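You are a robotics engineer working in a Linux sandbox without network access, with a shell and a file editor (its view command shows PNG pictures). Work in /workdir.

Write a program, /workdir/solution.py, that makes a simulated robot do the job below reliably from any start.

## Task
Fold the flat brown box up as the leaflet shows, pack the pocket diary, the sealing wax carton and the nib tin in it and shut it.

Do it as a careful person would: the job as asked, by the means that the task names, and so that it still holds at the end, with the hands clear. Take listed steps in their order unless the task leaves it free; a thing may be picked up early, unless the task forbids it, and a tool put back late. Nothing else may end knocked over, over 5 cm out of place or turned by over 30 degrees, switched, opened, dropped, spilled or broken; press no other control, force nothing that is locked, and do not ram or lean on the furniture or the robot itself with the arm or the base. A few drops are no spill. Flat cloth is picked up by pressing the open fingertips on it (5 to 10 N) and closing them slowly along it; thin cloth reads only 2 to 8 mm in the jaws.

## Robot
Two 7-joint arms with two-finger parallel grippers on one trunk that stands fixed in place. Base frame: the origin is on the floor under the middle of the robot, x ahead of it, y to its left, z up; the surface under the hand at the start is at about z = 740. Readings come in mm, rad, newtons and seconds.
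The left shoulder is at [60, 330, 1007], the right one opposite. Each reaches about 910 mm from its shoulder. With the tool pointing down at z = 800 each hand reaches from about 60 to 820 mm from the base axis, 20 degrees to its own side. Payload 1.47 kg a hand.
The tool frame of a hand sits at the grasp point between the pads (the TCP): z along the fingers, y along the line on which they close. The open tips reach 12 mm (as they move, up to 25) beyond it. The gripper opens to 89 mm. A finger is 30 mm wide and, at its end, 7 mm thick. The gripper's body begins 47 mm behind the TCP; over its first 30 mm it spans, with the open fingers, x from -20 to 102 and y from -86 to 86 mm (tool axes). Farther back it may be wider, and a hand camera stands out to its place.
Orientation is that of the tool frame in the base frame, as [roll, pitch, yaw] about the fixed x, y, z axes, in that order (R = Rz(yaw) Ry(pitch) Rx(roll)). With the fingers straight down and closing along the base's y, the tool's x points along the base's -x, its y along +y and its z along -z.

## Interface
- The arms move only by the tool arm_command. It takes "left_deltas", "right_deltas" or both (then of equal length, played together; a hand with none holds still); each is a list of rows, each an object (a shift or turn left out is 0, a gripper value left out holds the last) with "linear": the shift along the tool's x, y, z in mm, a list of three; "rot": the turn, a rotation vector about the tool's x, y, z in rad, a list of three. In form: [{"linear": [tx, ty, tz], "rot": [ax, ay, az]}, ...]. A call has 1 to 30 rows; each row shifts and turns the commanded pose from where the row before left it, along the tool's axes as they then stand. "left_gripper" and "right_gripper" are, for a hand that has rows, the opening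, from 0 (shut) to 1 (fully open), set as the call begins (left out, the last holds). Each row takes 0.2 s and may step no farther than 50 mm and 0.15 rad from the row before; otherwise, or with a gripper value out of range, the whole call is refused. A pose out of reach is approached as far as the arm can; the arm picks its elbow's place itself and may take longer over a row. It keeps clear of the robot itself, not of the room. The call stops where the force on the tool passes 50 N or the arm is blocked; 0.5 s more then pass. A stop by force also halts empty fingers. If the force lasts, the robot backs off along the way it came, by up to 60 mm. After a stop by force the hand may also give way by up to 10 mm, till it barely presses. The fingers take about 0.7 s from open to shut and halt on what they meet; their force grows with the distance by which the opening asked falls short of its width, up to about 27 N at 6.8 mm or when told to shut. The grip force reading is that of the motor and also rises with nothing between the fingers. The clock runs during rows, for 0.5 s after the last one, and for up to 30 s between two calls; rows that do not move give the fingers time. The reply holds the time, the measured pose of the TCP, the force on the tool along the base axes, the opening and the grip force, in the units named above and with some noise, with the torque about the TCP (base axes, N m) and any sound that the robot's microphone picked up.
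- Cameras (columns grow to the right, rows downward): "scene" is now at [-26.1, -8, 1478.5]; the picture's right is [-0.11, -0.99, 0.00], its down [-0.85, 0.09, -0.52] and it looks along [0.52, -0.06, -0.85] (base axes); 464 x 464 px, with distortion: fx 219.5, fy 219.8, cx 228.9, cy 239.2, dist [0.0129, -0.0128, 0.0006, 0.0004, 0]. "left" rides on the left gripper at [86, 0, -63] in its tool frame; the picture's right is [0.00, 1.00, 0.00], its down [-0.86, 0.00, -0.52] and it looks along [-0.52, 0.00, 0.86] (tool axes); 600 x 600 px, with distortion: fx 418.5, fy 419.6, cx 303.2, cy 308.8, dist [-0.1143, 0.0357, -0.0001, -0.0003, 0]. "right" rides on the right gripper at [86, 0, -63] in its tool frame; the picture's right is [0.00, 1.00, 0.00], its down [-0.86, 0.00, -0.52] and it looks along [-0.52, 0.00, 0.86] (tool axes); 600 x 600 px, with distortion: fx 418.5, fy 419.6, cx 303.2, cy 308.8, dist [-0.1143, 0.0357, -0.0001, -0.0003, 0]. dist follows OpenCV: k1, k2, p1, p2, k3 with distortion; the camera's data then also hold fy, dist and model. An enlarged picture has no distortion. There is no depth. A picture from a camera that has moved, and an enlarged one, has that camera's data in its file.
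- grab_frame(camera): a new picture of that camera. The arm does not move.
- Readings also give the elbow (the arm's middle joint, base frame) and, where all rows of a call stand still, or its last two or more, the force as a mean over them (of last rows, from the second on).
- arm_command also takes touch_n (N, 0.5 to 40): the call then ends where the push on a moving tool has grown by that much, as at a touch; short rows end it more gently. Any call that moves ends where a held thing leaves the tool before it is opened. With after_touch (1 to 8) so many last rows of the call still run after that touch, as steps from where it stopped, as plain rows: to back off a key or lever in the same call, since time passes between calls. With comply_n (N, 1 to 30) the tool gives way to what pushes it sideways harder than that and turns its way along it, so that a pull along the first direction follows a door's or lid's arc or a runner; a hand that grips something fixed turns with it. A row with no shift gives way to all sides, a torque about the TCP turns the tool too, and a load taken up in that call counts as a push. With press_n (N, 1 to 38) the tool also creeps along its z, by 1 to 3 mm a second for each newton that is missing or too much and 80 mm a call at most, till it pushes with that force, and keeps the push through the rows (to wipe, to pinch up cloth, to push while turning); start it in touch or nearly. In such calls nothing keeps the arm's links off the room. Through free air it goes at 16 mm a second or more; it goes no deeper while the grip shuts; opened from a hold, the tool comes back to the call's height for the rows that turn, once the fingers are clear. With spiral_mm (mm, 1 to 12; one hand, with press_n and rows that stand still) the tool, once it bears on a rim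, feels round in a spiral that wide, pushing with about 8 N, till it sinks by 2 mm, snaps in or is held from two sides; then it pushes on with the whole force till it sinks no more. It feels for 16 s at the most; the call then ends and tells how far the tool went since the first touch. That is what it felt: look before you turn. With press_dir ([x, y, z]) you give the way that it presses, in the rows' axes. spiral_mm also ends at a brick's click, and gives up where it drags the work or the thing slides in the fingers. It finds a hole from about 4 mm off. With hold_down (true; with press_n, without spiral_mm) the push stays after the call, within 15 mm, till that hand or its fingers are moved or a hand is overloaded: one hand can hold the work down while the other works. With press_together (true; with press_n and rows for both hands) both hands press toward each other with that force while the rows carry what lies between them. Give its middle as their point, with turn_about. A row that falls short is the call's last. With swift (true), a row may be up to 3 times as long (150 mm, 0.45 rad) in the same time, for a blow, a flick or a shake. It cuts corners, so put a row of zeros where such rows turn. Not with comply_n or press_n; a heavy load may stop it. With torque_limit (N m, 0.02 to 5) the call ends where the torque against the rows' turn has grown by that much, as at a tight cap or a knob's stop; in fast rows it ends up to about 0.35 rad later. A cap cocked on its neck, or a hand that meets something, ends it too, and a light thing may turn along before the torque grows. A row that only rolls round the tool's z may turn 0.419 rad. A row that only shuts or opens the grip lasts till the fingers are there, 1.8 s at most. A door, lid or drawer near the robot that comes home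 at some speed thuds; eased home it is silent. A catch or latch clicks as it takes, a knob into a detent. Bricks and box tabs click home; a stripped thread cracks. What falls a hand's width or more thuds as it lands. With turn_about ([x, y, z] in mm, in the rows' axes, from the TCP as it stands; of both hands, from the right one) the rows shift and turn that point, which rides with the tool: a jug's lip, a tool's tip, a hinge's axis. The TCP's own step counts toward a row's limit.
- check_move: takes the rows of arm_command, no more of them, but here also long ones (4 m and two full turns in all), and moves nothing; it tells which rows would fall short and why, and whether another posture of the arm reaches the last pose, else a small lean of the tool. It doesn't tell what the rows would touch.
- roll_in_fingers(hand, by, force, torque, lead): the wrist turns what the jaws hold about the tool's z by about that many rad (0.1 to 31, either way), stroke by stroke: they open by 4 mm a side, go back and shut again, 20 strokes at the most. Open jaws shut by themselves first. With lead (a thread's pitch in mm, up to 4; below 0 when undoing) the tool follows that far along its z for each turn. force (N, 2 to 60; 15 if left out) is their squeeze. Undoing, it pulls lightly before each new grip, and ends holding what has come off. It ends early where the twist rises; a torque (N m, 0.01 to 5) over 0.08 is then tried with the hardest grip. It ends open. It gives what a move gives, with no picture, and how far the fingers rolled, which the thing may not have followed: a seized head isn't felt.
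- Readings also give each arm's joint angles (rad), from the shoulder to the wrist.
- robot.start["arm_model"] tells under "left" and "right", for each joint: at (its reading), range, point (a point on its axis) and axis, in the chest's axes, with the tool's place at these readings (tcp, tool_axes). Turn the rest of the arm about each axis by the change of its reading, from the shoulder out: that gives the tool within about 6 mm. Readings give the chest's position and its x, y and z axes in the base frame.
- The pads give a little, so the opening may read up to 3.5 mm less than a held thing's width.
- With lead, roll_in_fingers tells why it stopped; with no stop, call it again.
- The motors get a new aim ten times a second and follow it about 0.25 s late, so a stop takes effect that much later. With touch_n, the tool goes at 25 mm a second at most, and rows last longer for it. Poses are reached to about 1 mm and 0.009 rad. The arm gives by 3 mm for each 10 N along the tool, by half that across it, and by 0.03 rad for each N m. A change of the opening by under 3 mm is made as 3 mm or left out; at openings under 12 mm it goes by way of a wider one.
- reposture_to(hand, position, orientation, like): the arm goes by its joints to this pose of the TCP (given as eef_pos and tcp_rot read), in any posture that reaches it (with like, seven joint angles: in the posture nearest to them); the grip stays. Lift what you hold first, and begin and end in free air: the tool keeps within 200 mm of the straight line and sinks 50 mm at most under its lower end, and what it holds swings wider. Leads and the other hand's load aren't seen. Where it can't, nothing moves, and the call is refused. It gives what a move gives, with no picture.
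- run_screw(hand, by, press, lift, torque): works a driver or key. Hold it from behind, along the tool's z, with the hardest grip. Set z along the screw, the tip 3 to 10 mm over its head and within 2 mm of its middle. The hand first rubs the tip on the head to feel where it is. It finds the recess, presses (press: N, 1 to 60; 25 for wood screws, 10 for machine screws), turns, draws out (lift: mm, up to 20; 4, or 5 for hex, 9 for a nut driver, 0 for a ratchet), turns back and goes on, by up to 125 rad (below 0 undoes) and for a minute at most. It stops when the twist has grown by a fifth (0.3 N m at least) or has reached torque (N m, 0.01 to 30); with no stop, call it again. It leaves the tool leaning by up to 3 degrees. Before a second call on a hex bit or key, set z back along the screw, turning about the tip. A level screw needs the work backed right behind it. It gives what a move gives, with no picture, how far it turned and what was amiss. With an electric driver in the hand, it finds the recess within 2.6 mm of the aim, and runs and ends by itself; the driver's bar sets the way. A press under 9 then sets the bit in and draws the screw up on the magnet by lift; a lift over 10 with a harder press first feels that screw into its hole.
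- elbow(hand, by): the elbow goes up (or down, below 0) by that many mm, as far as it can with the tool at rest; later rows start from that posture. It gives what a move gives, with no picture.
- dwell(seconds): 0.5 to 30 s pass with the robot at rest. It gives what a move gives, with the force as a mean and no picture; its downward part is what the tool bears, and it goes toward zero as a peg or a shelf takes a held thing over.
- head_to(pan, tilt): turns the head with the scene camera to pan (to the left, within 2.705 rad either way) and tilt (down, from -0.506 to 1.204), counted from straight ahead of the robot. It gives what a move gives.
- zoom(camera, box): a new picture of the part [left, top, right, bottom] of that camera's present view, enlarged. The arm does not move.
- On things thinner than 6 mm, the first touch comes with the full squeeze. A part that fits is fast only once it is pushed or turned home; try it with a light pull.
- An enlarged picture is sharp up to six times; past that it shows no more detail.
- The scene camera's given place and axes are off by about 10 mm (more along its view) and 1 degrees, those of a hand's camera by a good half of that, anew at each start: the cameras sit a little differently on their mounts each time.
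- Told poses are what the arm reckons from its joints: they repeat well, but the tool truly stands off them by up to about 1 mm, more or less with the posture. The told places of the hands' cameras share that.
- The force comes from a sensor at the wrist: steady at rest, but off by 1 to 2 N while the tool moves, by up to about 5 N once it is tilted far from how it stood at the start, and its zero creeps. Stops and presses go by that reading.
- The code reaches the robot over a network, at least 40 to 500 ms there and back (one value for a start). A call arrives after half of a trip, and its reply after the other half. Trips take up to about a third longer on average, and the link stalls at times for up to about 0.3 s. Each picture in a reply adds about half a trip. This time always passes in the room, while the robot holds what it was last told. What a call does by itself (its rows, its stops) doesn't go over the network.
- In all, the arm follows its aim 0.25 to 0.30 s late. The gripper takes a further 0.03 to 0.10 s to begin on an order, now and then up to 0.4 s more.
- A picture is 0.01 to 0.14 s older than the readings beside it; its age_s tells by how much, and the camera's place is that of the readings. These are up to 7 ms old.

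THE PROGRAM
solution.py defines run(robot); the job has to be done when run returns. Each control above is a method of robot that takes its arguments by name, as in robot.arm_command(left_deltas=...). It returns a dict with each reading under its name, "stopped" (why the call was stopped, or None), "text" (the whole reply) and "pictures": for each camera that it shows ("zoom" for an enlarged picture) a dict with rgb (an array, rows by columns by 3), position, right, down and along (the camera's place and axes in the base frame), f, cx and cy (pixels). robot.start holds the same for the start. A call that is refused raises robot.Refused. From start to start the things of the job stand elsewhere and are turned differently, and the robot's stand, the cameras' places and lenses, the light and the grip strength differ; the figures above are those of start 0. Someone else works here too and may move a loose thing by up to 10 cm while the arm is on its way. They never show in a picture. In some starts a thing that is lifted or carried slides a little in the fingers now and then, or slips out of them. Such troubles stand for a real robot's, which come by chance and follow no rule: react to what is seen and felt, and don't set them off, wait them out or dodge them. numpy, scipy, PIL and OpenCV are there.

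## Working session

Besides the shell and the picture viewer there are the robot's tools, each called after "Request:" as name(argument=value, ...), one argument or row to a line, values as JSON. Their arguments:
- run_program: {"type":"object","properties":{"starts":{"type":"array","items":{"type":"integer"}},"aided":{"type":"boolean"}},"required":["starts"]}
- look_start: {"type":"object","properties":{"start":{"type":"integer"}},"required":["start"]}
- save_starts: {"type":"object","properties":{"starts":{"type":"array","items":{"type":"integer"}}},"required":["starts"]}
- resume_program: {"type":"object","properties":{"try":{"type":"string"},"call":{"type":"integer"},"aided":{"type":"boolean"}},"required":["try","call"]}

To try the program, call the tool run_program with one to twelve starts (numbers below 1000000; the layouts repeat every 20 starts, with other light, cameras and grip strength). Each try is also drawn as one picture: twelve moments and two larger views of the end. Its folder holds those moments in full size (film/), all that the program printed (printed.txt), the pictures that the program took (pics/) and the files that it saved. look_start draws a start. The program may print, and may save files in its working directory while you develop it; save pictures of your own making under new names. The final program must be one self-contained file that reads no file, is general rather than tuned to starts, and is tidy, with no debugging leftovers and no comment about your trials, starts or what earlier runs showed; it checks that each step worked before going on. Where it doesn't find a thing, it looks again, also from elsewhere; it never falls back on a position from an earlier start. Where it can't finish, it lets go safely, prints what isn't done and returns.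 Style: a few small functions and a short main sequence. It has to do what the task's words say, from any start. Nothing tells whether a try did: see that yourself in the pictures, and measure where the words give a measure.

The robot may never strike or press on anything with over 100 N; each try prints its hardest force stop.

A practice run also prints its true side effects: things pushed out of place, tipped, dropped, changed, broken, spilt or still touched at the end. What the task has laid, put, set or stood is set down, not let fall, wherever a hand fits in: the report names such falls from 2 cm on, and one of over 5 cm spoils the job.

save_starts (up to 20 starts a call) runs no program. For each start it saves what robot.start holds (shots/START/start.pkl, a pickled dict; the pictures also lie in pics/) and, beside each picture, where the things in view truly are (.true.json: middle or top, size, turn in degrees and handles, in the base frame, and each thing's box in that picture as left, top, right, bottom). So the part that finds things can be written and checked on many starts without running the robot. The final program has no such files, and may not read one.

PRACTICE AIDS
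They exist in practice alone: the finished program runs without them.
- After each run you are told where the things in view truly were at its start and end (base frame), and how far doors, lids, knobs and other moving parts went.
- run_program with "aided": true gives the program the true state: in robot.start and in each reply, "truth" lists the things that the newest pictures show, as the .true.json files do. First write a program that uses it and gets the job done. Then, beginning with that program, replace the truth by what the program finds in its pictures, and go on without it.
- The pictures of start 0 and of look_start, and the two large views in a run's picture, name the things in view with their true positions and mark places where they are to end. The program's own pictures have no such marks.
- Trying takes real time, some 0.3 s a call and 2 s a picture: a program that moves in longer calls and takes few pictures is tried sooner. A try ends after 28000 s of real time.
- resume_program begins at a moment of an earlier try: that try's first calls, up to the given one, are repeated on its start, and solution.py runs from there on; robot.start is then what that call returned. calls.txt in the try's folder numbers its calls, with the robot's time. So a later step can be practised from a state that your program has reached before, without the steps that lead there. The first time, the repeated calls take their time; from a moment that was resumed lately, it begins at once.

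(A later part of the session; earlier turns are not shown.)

View /tmp/m.png

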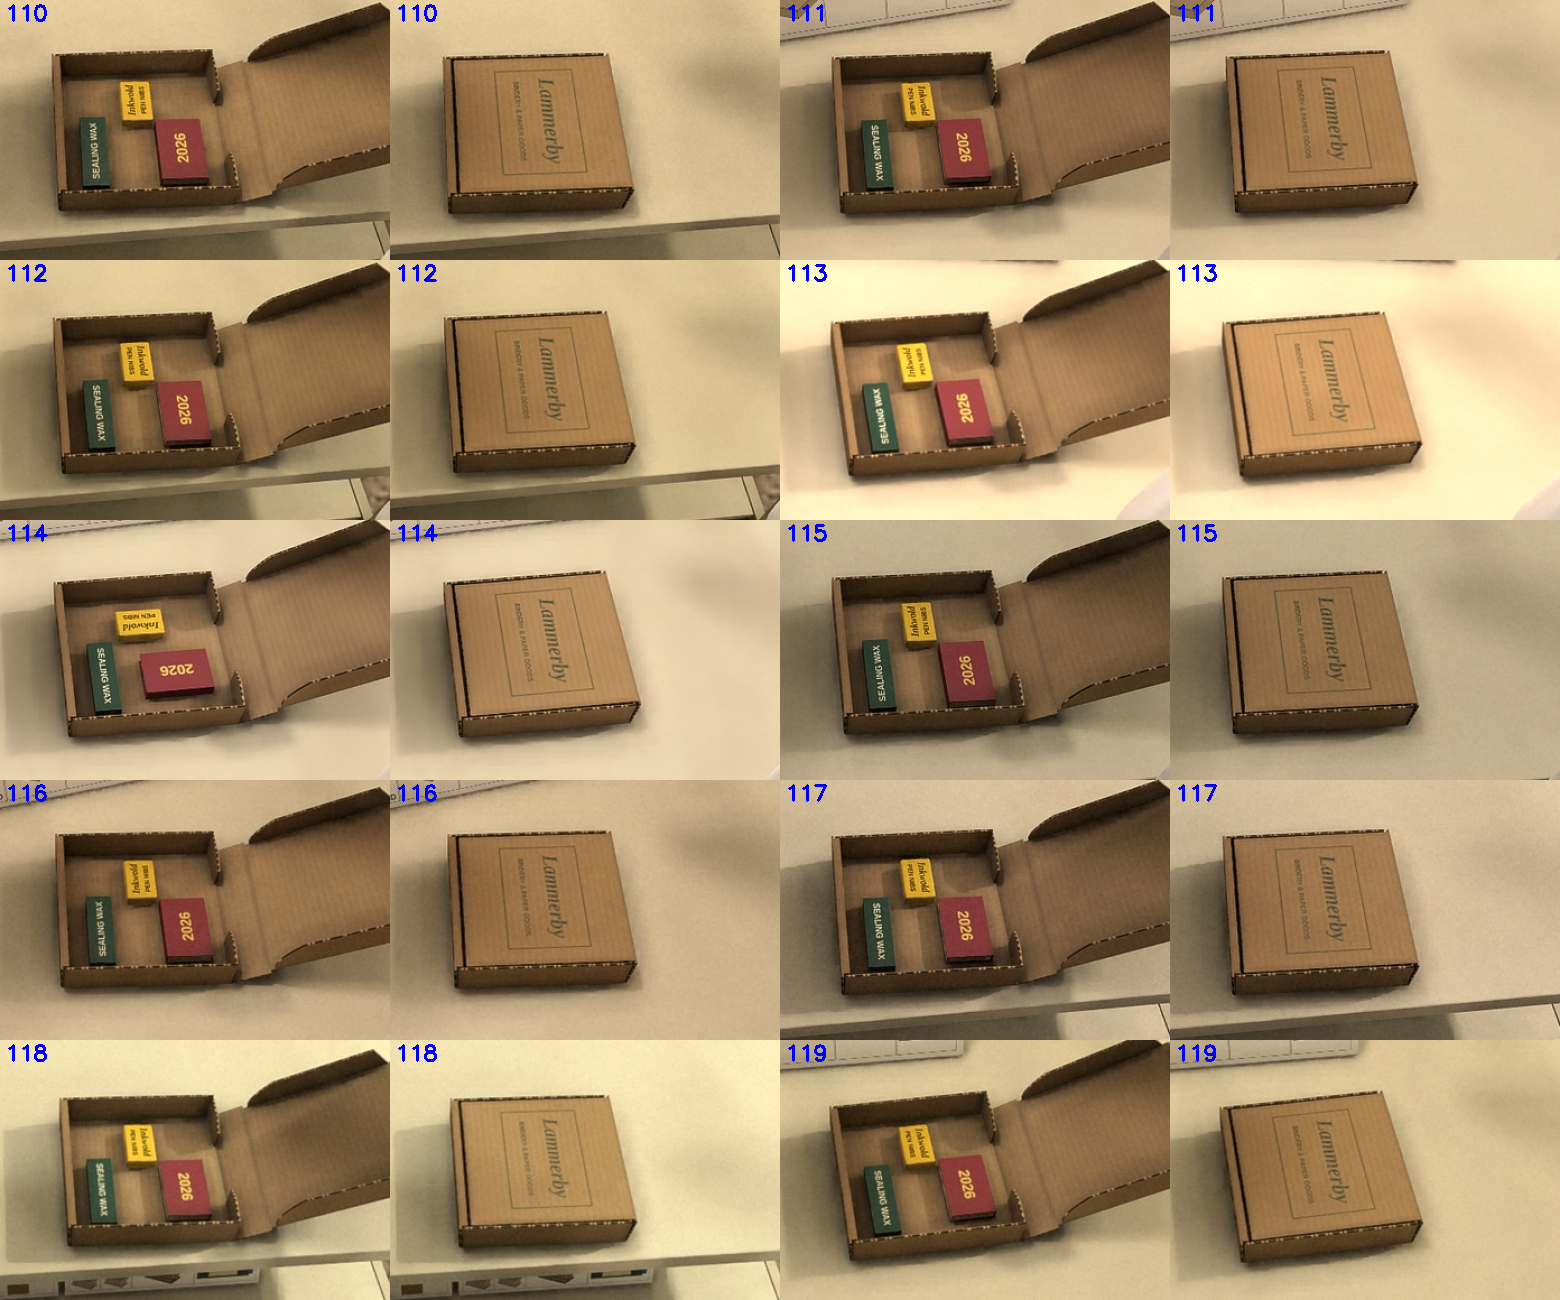

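```bash
cd /workdir && md5sum solution.py old/final_a.py && python -m py_compile solution.py && echo compiled && ls runs | grep -E '^05[56]' | tr '\n' ' '; echo; for d in runs/055_* runs/056_*; do if [ -s $d/printed.txt ]; then echo "== $d"; cat $d/printed.txt | head -8; fi; done; ls runs/056_start119; wc -l runs/056_start119/calls.txt; grep -n "slipped" solution.py; grep -nE "open\(|np\.load|imread|pickle|truth" solution.py
```

```text
1485c8d3a73cac67ac700873251acb67  solution.py
1485c8d3a73cac67ac700873251acb67  old/final_a.py
compiled
055_start100 055_start101 055_start102 055_start103 055_start104 055_start105 055_start106 055_start107 055_start108 055_start109 056_start110 056_start111 056_start112 056_start113 056_start114 056_start115 056_start116 056_start117 056_start118 056_start119 
== runs/055_start100
The box is folded, packed and shut.
== runs/055_start101
The box is folded, packed and shut.
== runs/055_start102
The box is folded, packed and shut.
== runs/055_start103
The box is folded, packed and shut.
== runs/055_start104
The box is folded, packed and shut.
== runs/055_start105
The box is folded, packed and shut.
== runs/055_start106
The box is folded, packed and shut.
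== runs/055_start107
The box is folded, packed and shut.
== runs/055_start108
The box is folded, packed and shut.
== runs/055_start109
The box is folded, packed and shut.
== runs/056_start110
The box is folded, packed and shut.
== runs/056_start111
The box is folded, packed and shut.
== runs/056_start112
The box is folded, packed and shut.
== runs/056_start113
The box is folded, packed and shut.
== runs/056_start114
The box is folded, packed and shut.
== runs/056_start115
The box is folded, packed and shut.
== runs/056_start116
Letting go and looking again: something is in the way of the fingers at the sealing wax carton
The box is folded, packed and shut.
== runs/056_start117
Letting go and looking again: the sealing wax carton has been moved
The box is folded, packed and shut.
== runs/056_start118
The box is folded, packed and shut.
== runs/056_start119
Letting go and looking again: what was held has slipped out of the fingers
The box is folded, packed and shut.
calls.txt
film
film.png
pics
printed.txt
solution.py
539 runs/056_start119/calls.txt
140:                raise Trouble("what was held has slipped out of the fingers")
```

```bash
cd /workdir && cut -c1-170 runs/056_start119/calls.txt | grep -nE -i "left the|slip|lost|stopp" | head -20; echo ---; head -5 runs/056_start119/calls.txt | cut -c1-220; ls runs/056_start119/pics | grep png | wc -l; grep -n "^def " solution.py | wc -l; sed -n '/^def run/,$p' solution.py
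```

```text
---
1 4.2 s reposture_to
2 8.5 s reposture_to
3 9.4 s arm_command
4 10.8 s arm_command
5 12.0 s head_to
202
60
def run(robot):
    arms, box, todo = Arms(robot), Box(robot), list(PLAN)
    try:
        prepare(arms, box)
        while todo:
            carry_out(arms, box, *todo[0][1:])
            del todo[0]
        print("The box is folded, packed and shut.")
    except (Trouble, robot.Refused) as trouble:
        with suppress(Trouble, robot.Refused):
            arms.let_go()
            arms.park()
        print(f"Stopped: {trouble}. Not done: {'; '.join(task for task, *_ in todo)}.")
```

```bash
cd /workdir && sed -n 120,160p solution.py; grep -n "^def pack" -A42 solution.py | head -120; grep -n "^PLAN" -A22 solution.py; wc -l runs/05[56]_*/calls.txt; ls runs/056_start119/pics | grep png | tr '\n' ' '
```

```text
        pose = self.pose(hand, poses[len(poses) // 2][3])
        off = abs(poses[-1] - pose)
        arrived = off[3:].max() < 2.5 and off[:3].max() < (25 if np.linalg.norm(self.force(hand)) > 2.5 else 7)
        self.aim[hand] = poses[-1] if arrived and not stopped else pose
        return off[:3].max()

    def play(self, paths, widths, step=40, **options):
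        """Runs each hand's path, all at once; tells whether a touch ended it."""
        todo = {hand: self.divide(self.aim[hand], path, step) for hand, path in paths.items()}
        grips = {hand + "_gripper": w / OPEN for hand, w in widths.items() if w is not None}
        self.held = {hand: width for hand, width in self.held.items() if widths.get(hand) is None}
        count = max(map(len, todo.values()))
        todo = {hand: poses + poses[-1:] * (count - len(poses)) for hand, poses in todo.items()}
        for first in range(0, count, 30):
            part = {hand: [self.aim[hand], *poses[first:first + 30]] for hand, poses in todo.items()}
            rows = {hand + "_deltas": list(map(self.row, poses, poses[1:])) for hand, poses in part.items()}
            self.last = self.robot.arm_command(**rows, **grips, **options)
            why = self.last["stopped"]
            short = max(self.settle(hand, poses, why or "press_n" in options) for hand, poses in part.items())
            if any(self.width(hand) < width / 2 for hand, width in self.held.items()):
                raise Trouble("what was held has slipped out of the fingers")
            if why and "held thing" in why:
                done = first + (int(why.split()[3].strip(":")) if "in row" in why else 30) - 1
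                return self.play({h: p[min(done, count - 1):] for h, p in todo.items()}, widths, step, **options)
            if why and "touch_n" in options and "changed by as much" in why:
                return True
            if why or short > 40:
                raise Trouble(why or "an arm does not get where it should")
        return False

    def move(self, hand, *path, width=None, step=40, **options):
        return self.play({hand: path}, {hand: width}, step, **options)

    def grip(self, hand, width):
        self.move(hand, self.aim[hand], self.aim[hand], width=width)

    def grasp(self, hand, least=1, most=6):
        """Shuts the jaws on something of a known thickness, by default one layer of card."""
        self.grip(hand, 0)
        self.held[hand] = self.width(hand)
        if not least < self.width(hand) < most:
938:def pack(arms, box, name):
939-    """Lays a thing in the box. If the fingers have no room beside it, the smallest thing goes first."""
940-    arms.move(RIGHT, shifted(PARK[RIGHT], y=-160))
941-    place, view = close_in(arms, box, name)
942-    if is_packed(box, name, place):
943-        return
944-    grip = choose_grip(box, name, place, view)
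945-    if grip.room < 0 and name != SMALLEST:
946-        pack(arms, box, SMALLEST)
947-        grip = choose_grip(box, name, *close_in(arms, box, name))
948-    pick_up(arms, box, name, grip)
949-    try:
950-        put_in(arms, box, name, grip)
951-    except Trouble:
952-        if LEFT in arms.held and arms.width(LEFT) > 12:
953-            carry(arms, box, grip.pose)
954-        raise
955-    arms.park([LEFT])
956-    if not is_packed(box, name, search(arms, box, name)):
957-        raise Trouble(f"the {name} does not lie well in the box")
958-
959-
960-# ---------------------------------------------------------------- the job
961-
962-def survey(arms, box):
963-    """Views the blank from more sides, to learn how the cameras truly sit."""
964-    views = []
965-    for hand, poses in {RIGHT: [(0, 20, 290, 90), (0, -200, 290, -90)], LEFT: [(60, 150, 130, 360)]}.items():
966-        for pose in poses:
967-            arms.move(hand, box.at(*pose))
968-            views.append(box.grab(hand))
969-        arms.park([hand])
970-    box.check_unmoved()
971-    box.calibrate(views)
972-
973-
974-def both(name, *angles):
975-    return {f"{side} {name}": angles for side in SIDE.values()}
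976-
977-
978-# (what is to be done, the step, its arguments, {crease: (the angle it usually leaves, the least that will do)})
979-PLAN = [
980-    ("survey the blank", survey, (), {}),
979:PLAN = [
980-    ("survey the blank", survey, (), {}),
981-    ("crease the near side", crease_side, (NEAR,), {"near side": (16, 10)}),
982-    ("crease the far side", crease_side, (FAR,), {"far side": (16, 10)}),
983-    ("raise the near side", fold_side, (NEAR,), {"near side": (82, 70)}),
984-    ("raise the far side", fold_side, (FAR,), {"far side": (82, 70)}),
985-    ("fold the front ears in", fold_ears, (1,), both("front ear", 87, 70)),
986-    ("fold the back ears in", fold_ears, (-1,), both("back ear", 87, 70)),
987-    ("crease the front wall", crease_front, (), {"front wall": (18, 11)}),
988-    ("roll the front wall over and lock it", roll_front, (), {
989-        "front wall": (89, 80), "wall top": (86, 70), "inner wall": (93, 75),
990-        **both("side", 89, 75), **both("front ear", 90, 0)}),
991-    ("crease the back wall", crease_back, (), {"back wall": (18, 11)}),
992-    ("raise the back wall", raise_back, (), {"back wall": (33, 24), "lid": (4, -10)}),
993-    ("crease the lid's wings and flap", crease_lid, (), {**both("wing", 42, 30), "flap": (60, 45)}),
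994-    ("fold the lid's wings in", fold_wings, (), {**both("wing", 93, 78), "back wall": (29, 0), "lid": (0, -10)}),
995-    *[(f"pack the {name}", pack, (name,), {}) for name in THINGS],
996-    ("shut the lid", shut_lid, (), {"back wall": (88, 80), "lid": (92, 85), "flap": (87, 0)}),
997-]
998-
999-
1000-def prepare(arms, box):
1001-    """Clears the view, finds the blank and picks the place to work in."""
   553 runs/055_start100/calls.txt
   523 runs/055_start101/calls.txt
   556 runs/055_start102/calls.txt
   522 runs/055_start103/calls.txt
   522 runs/055_start104/calls.txt
   541 runs/055_start105/calls.txt
   525 runs/055_start106/calls.txt
   521 runs/055_start107/calls.txt
   529 runs/055_start108/calls.txt
   520 runs/055_start109/calls.txt
   542 runs/056_start110/calls.txt
   543 runs/056_start111/calls.txt
   557 runs/056_start112/calls.txt
   537 runs/056_start113/calls.txt
   557 runs/056_start114/calls.txt
   538 runs/056_start115/calls.txt
   538 runs/056_start116/calls.txt
   569 runs/056_start117/calls.txt
   554 runs/056_start118/calls.txt
   539 runs/056_start119/calls.txt
 10786 total
000_left.png 000_right.png 000_scene.png 007_scene.png 008_zoom.png 009_right.png 010_left.png 012_zoom.png 013_right.png 014_left.png 027_zoom.png 028_right.png 029_left.png 031_right.png 034_right.png 040_left.png 043_zoom.png 044_right.png 045_left.png 046_zoom.png 047_right.png 049_left.png 053_zoom.png 054_right.png 055_left.png 058_zoom.png 059_right.png 060_left.png 065_zoom.png 066_right.png 067_left.png 085_zoom.png 086_right.png 087_left.png 089_zoom.png 090_right.png 091_left.png 096_zoom.png 097_right.png 098_left.png 117_zoom.png 118_right.png 119_left.png 121_zoom.png 122_right.png 123_left.png 129_zoom.png 130_right.png 131_left.png 143_zoom.png 144_right.png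 145_left.png 147_zoom.png 148_right.png 149_left.png 155_zoom.png 156_right.png 157_left.png 167_zoom.png 168_right.png 169_left.png 172_zoom.png 173_right.png 174_left.png 178_zoom.png 179_right.png 180_left.png 200_zoom.png 201_right.png 202_left.png 205_zoom.png 206_right.png 207_left.png 211_zoom.png 212_right.png 213_left.png 231_zoom.png 232_right.png 233_left.png 235_zoom.png 236_right.png 237_left.png 242_zoom.png 243_right.png 244_left.png 247_zoom.png 248_right.png 249_left.png 261_zoom.png 262_right.png 263_left.png 265_zoom.png 266_right.png 267_left.png 270_zoom.png 271_right.png 272_left.png 273_zoom.png 274_right.png 275_left.png 278_zoom.png 279_right.png 280_left.png 314_zoom.png 315_right.png 316_left.png 318_zoom.png 319_right.png 320_left.png 325_zoom.png 326_right.png 327_left.png 330_zoom.png 331_right.png 332_left.png 345_zoom.png 346_right.png 347_left.png 349_zoom.png 350_right.png 351_left.png 354_zoom.png 355_right.png 356_left.png 370_zoom.png 371_right.png 372_left.png 375_zoom.png 376_right.png 377_left.png 380_zoom.png 381_right.png 382_left.png 415_zoom.png 416_right.png 417_left.png 419_zoom.png 420_right.png 421_left.png 444_zoom.png 445_right.png 446_left.png 448_zoom.png 450_left.png 453_left.png 460_zoom.png 461_right.png 462_left.png 464_zoom.png 466_left.png 469_left.png 473_zoom.png 474_right.png 475_left.png 476_left.png 484_zoom.png 485_zoom.png 486_right.png 487_left.png 490_zoom.png 491_right.png 492_left.png 494_zoom.png 496_left.png 499_left.png 502_zoom.png 503_right.png 504_left.png 505_left.png 513_zoom.png 514_zoom.png 515_right.png 516_left.png 519_zoom.png 520_right.png 521_left.png 523_zoom.png 525_left.png 528_left.png 531_zoom.png 532_right.png 533_left.png 534_left.png 541_zoom.png 542_zoom.png 543_right.png 544_left.png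 549_zoom.png 550_right.png 551_left.png 553_zoom.png 554_right.png 555_left.png 559_zoom.png 560_right.png 561_left.png 571_zoom.png 572_right.png 573_left.png 585_zoom.png 586_right.png 587_left.png 
```

View /workdir/runs/056_start119/film.png

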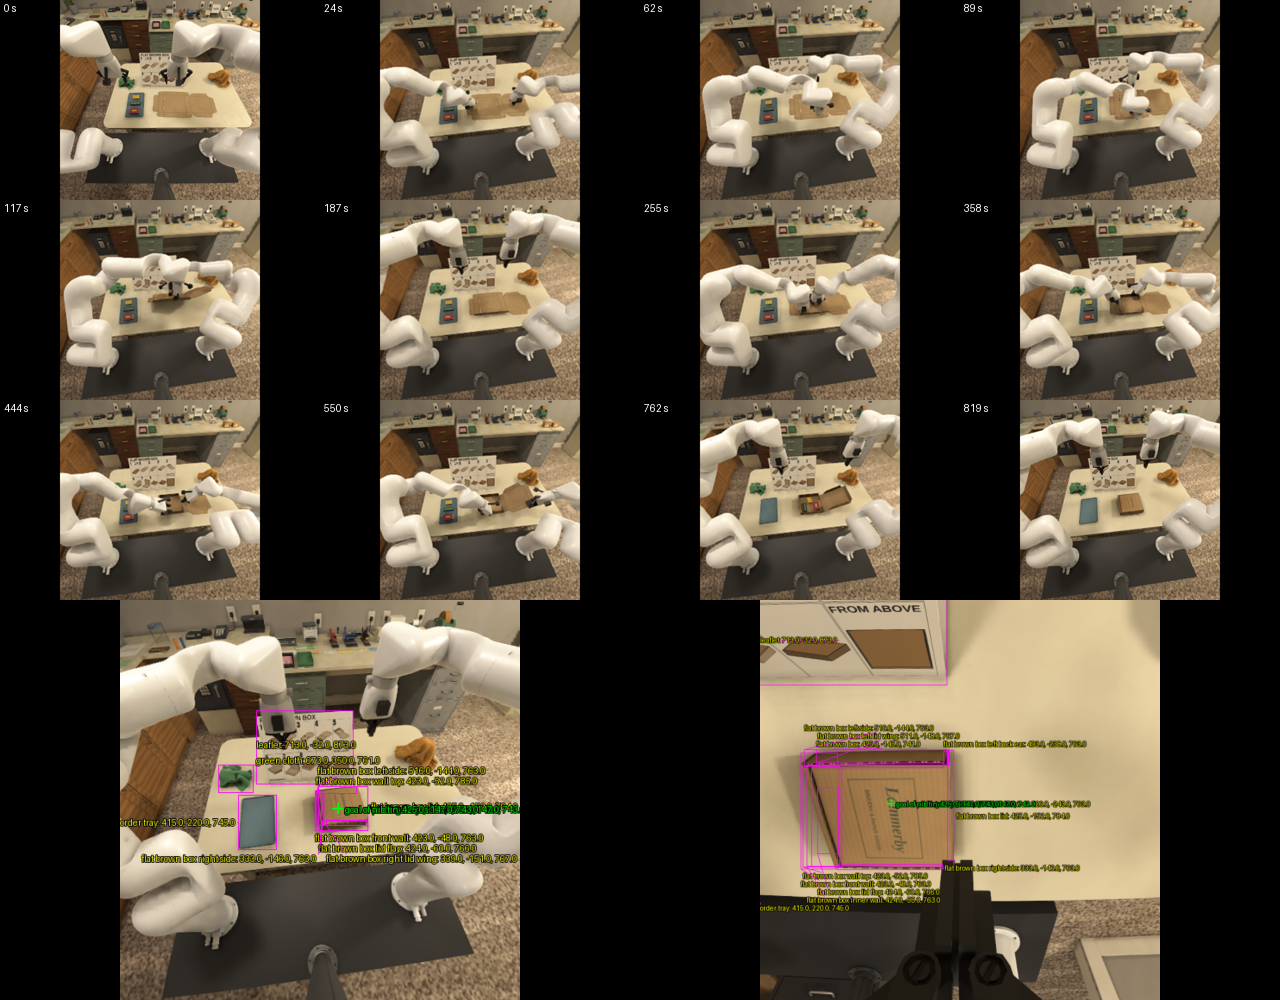

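```bash
cd /workdir && python - <<'E'
from PIL import Image, ImageDraw
names=['450_left','453_left','460_zoom','464_zoom','466_left','469_left','475_left','476_left']
M=Image.new('RGB',(4*400,2*400))
for i,n in enumerate(names):
    im=Image.open(f'runs/056_start119/pics/{n}.png').convert('RGB').resize((400,400))
    ImageDraw.Draw(im).text((5,5),n,fill=(255,255,0))
    M.paste(im,(400*(i%4),400*(i//4)))
M.save('/tmp/slip119.png')
E
```

```text
(no output)
```

View /tmp/slip119.png

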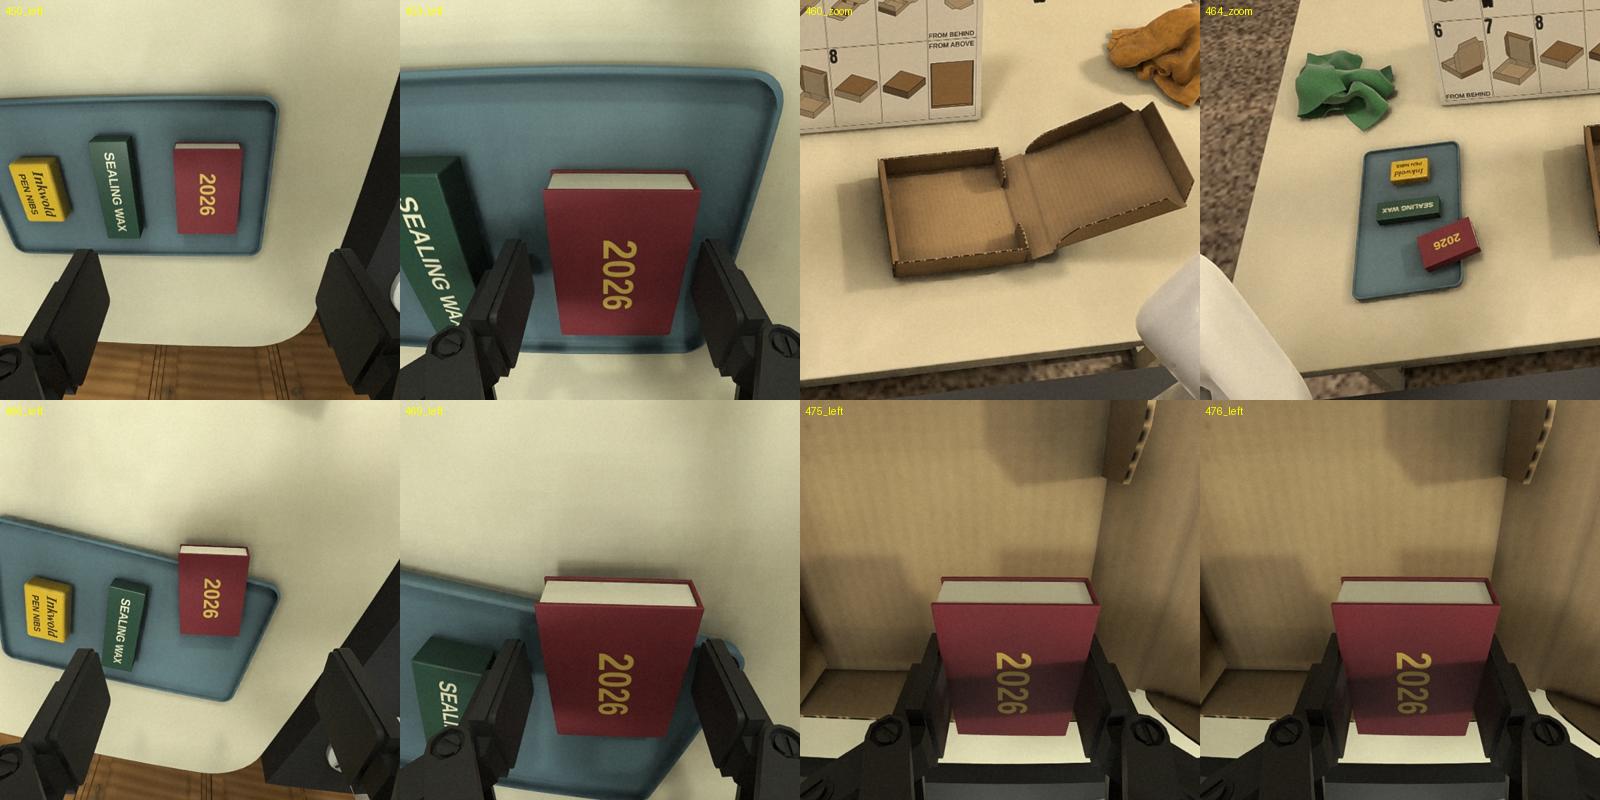

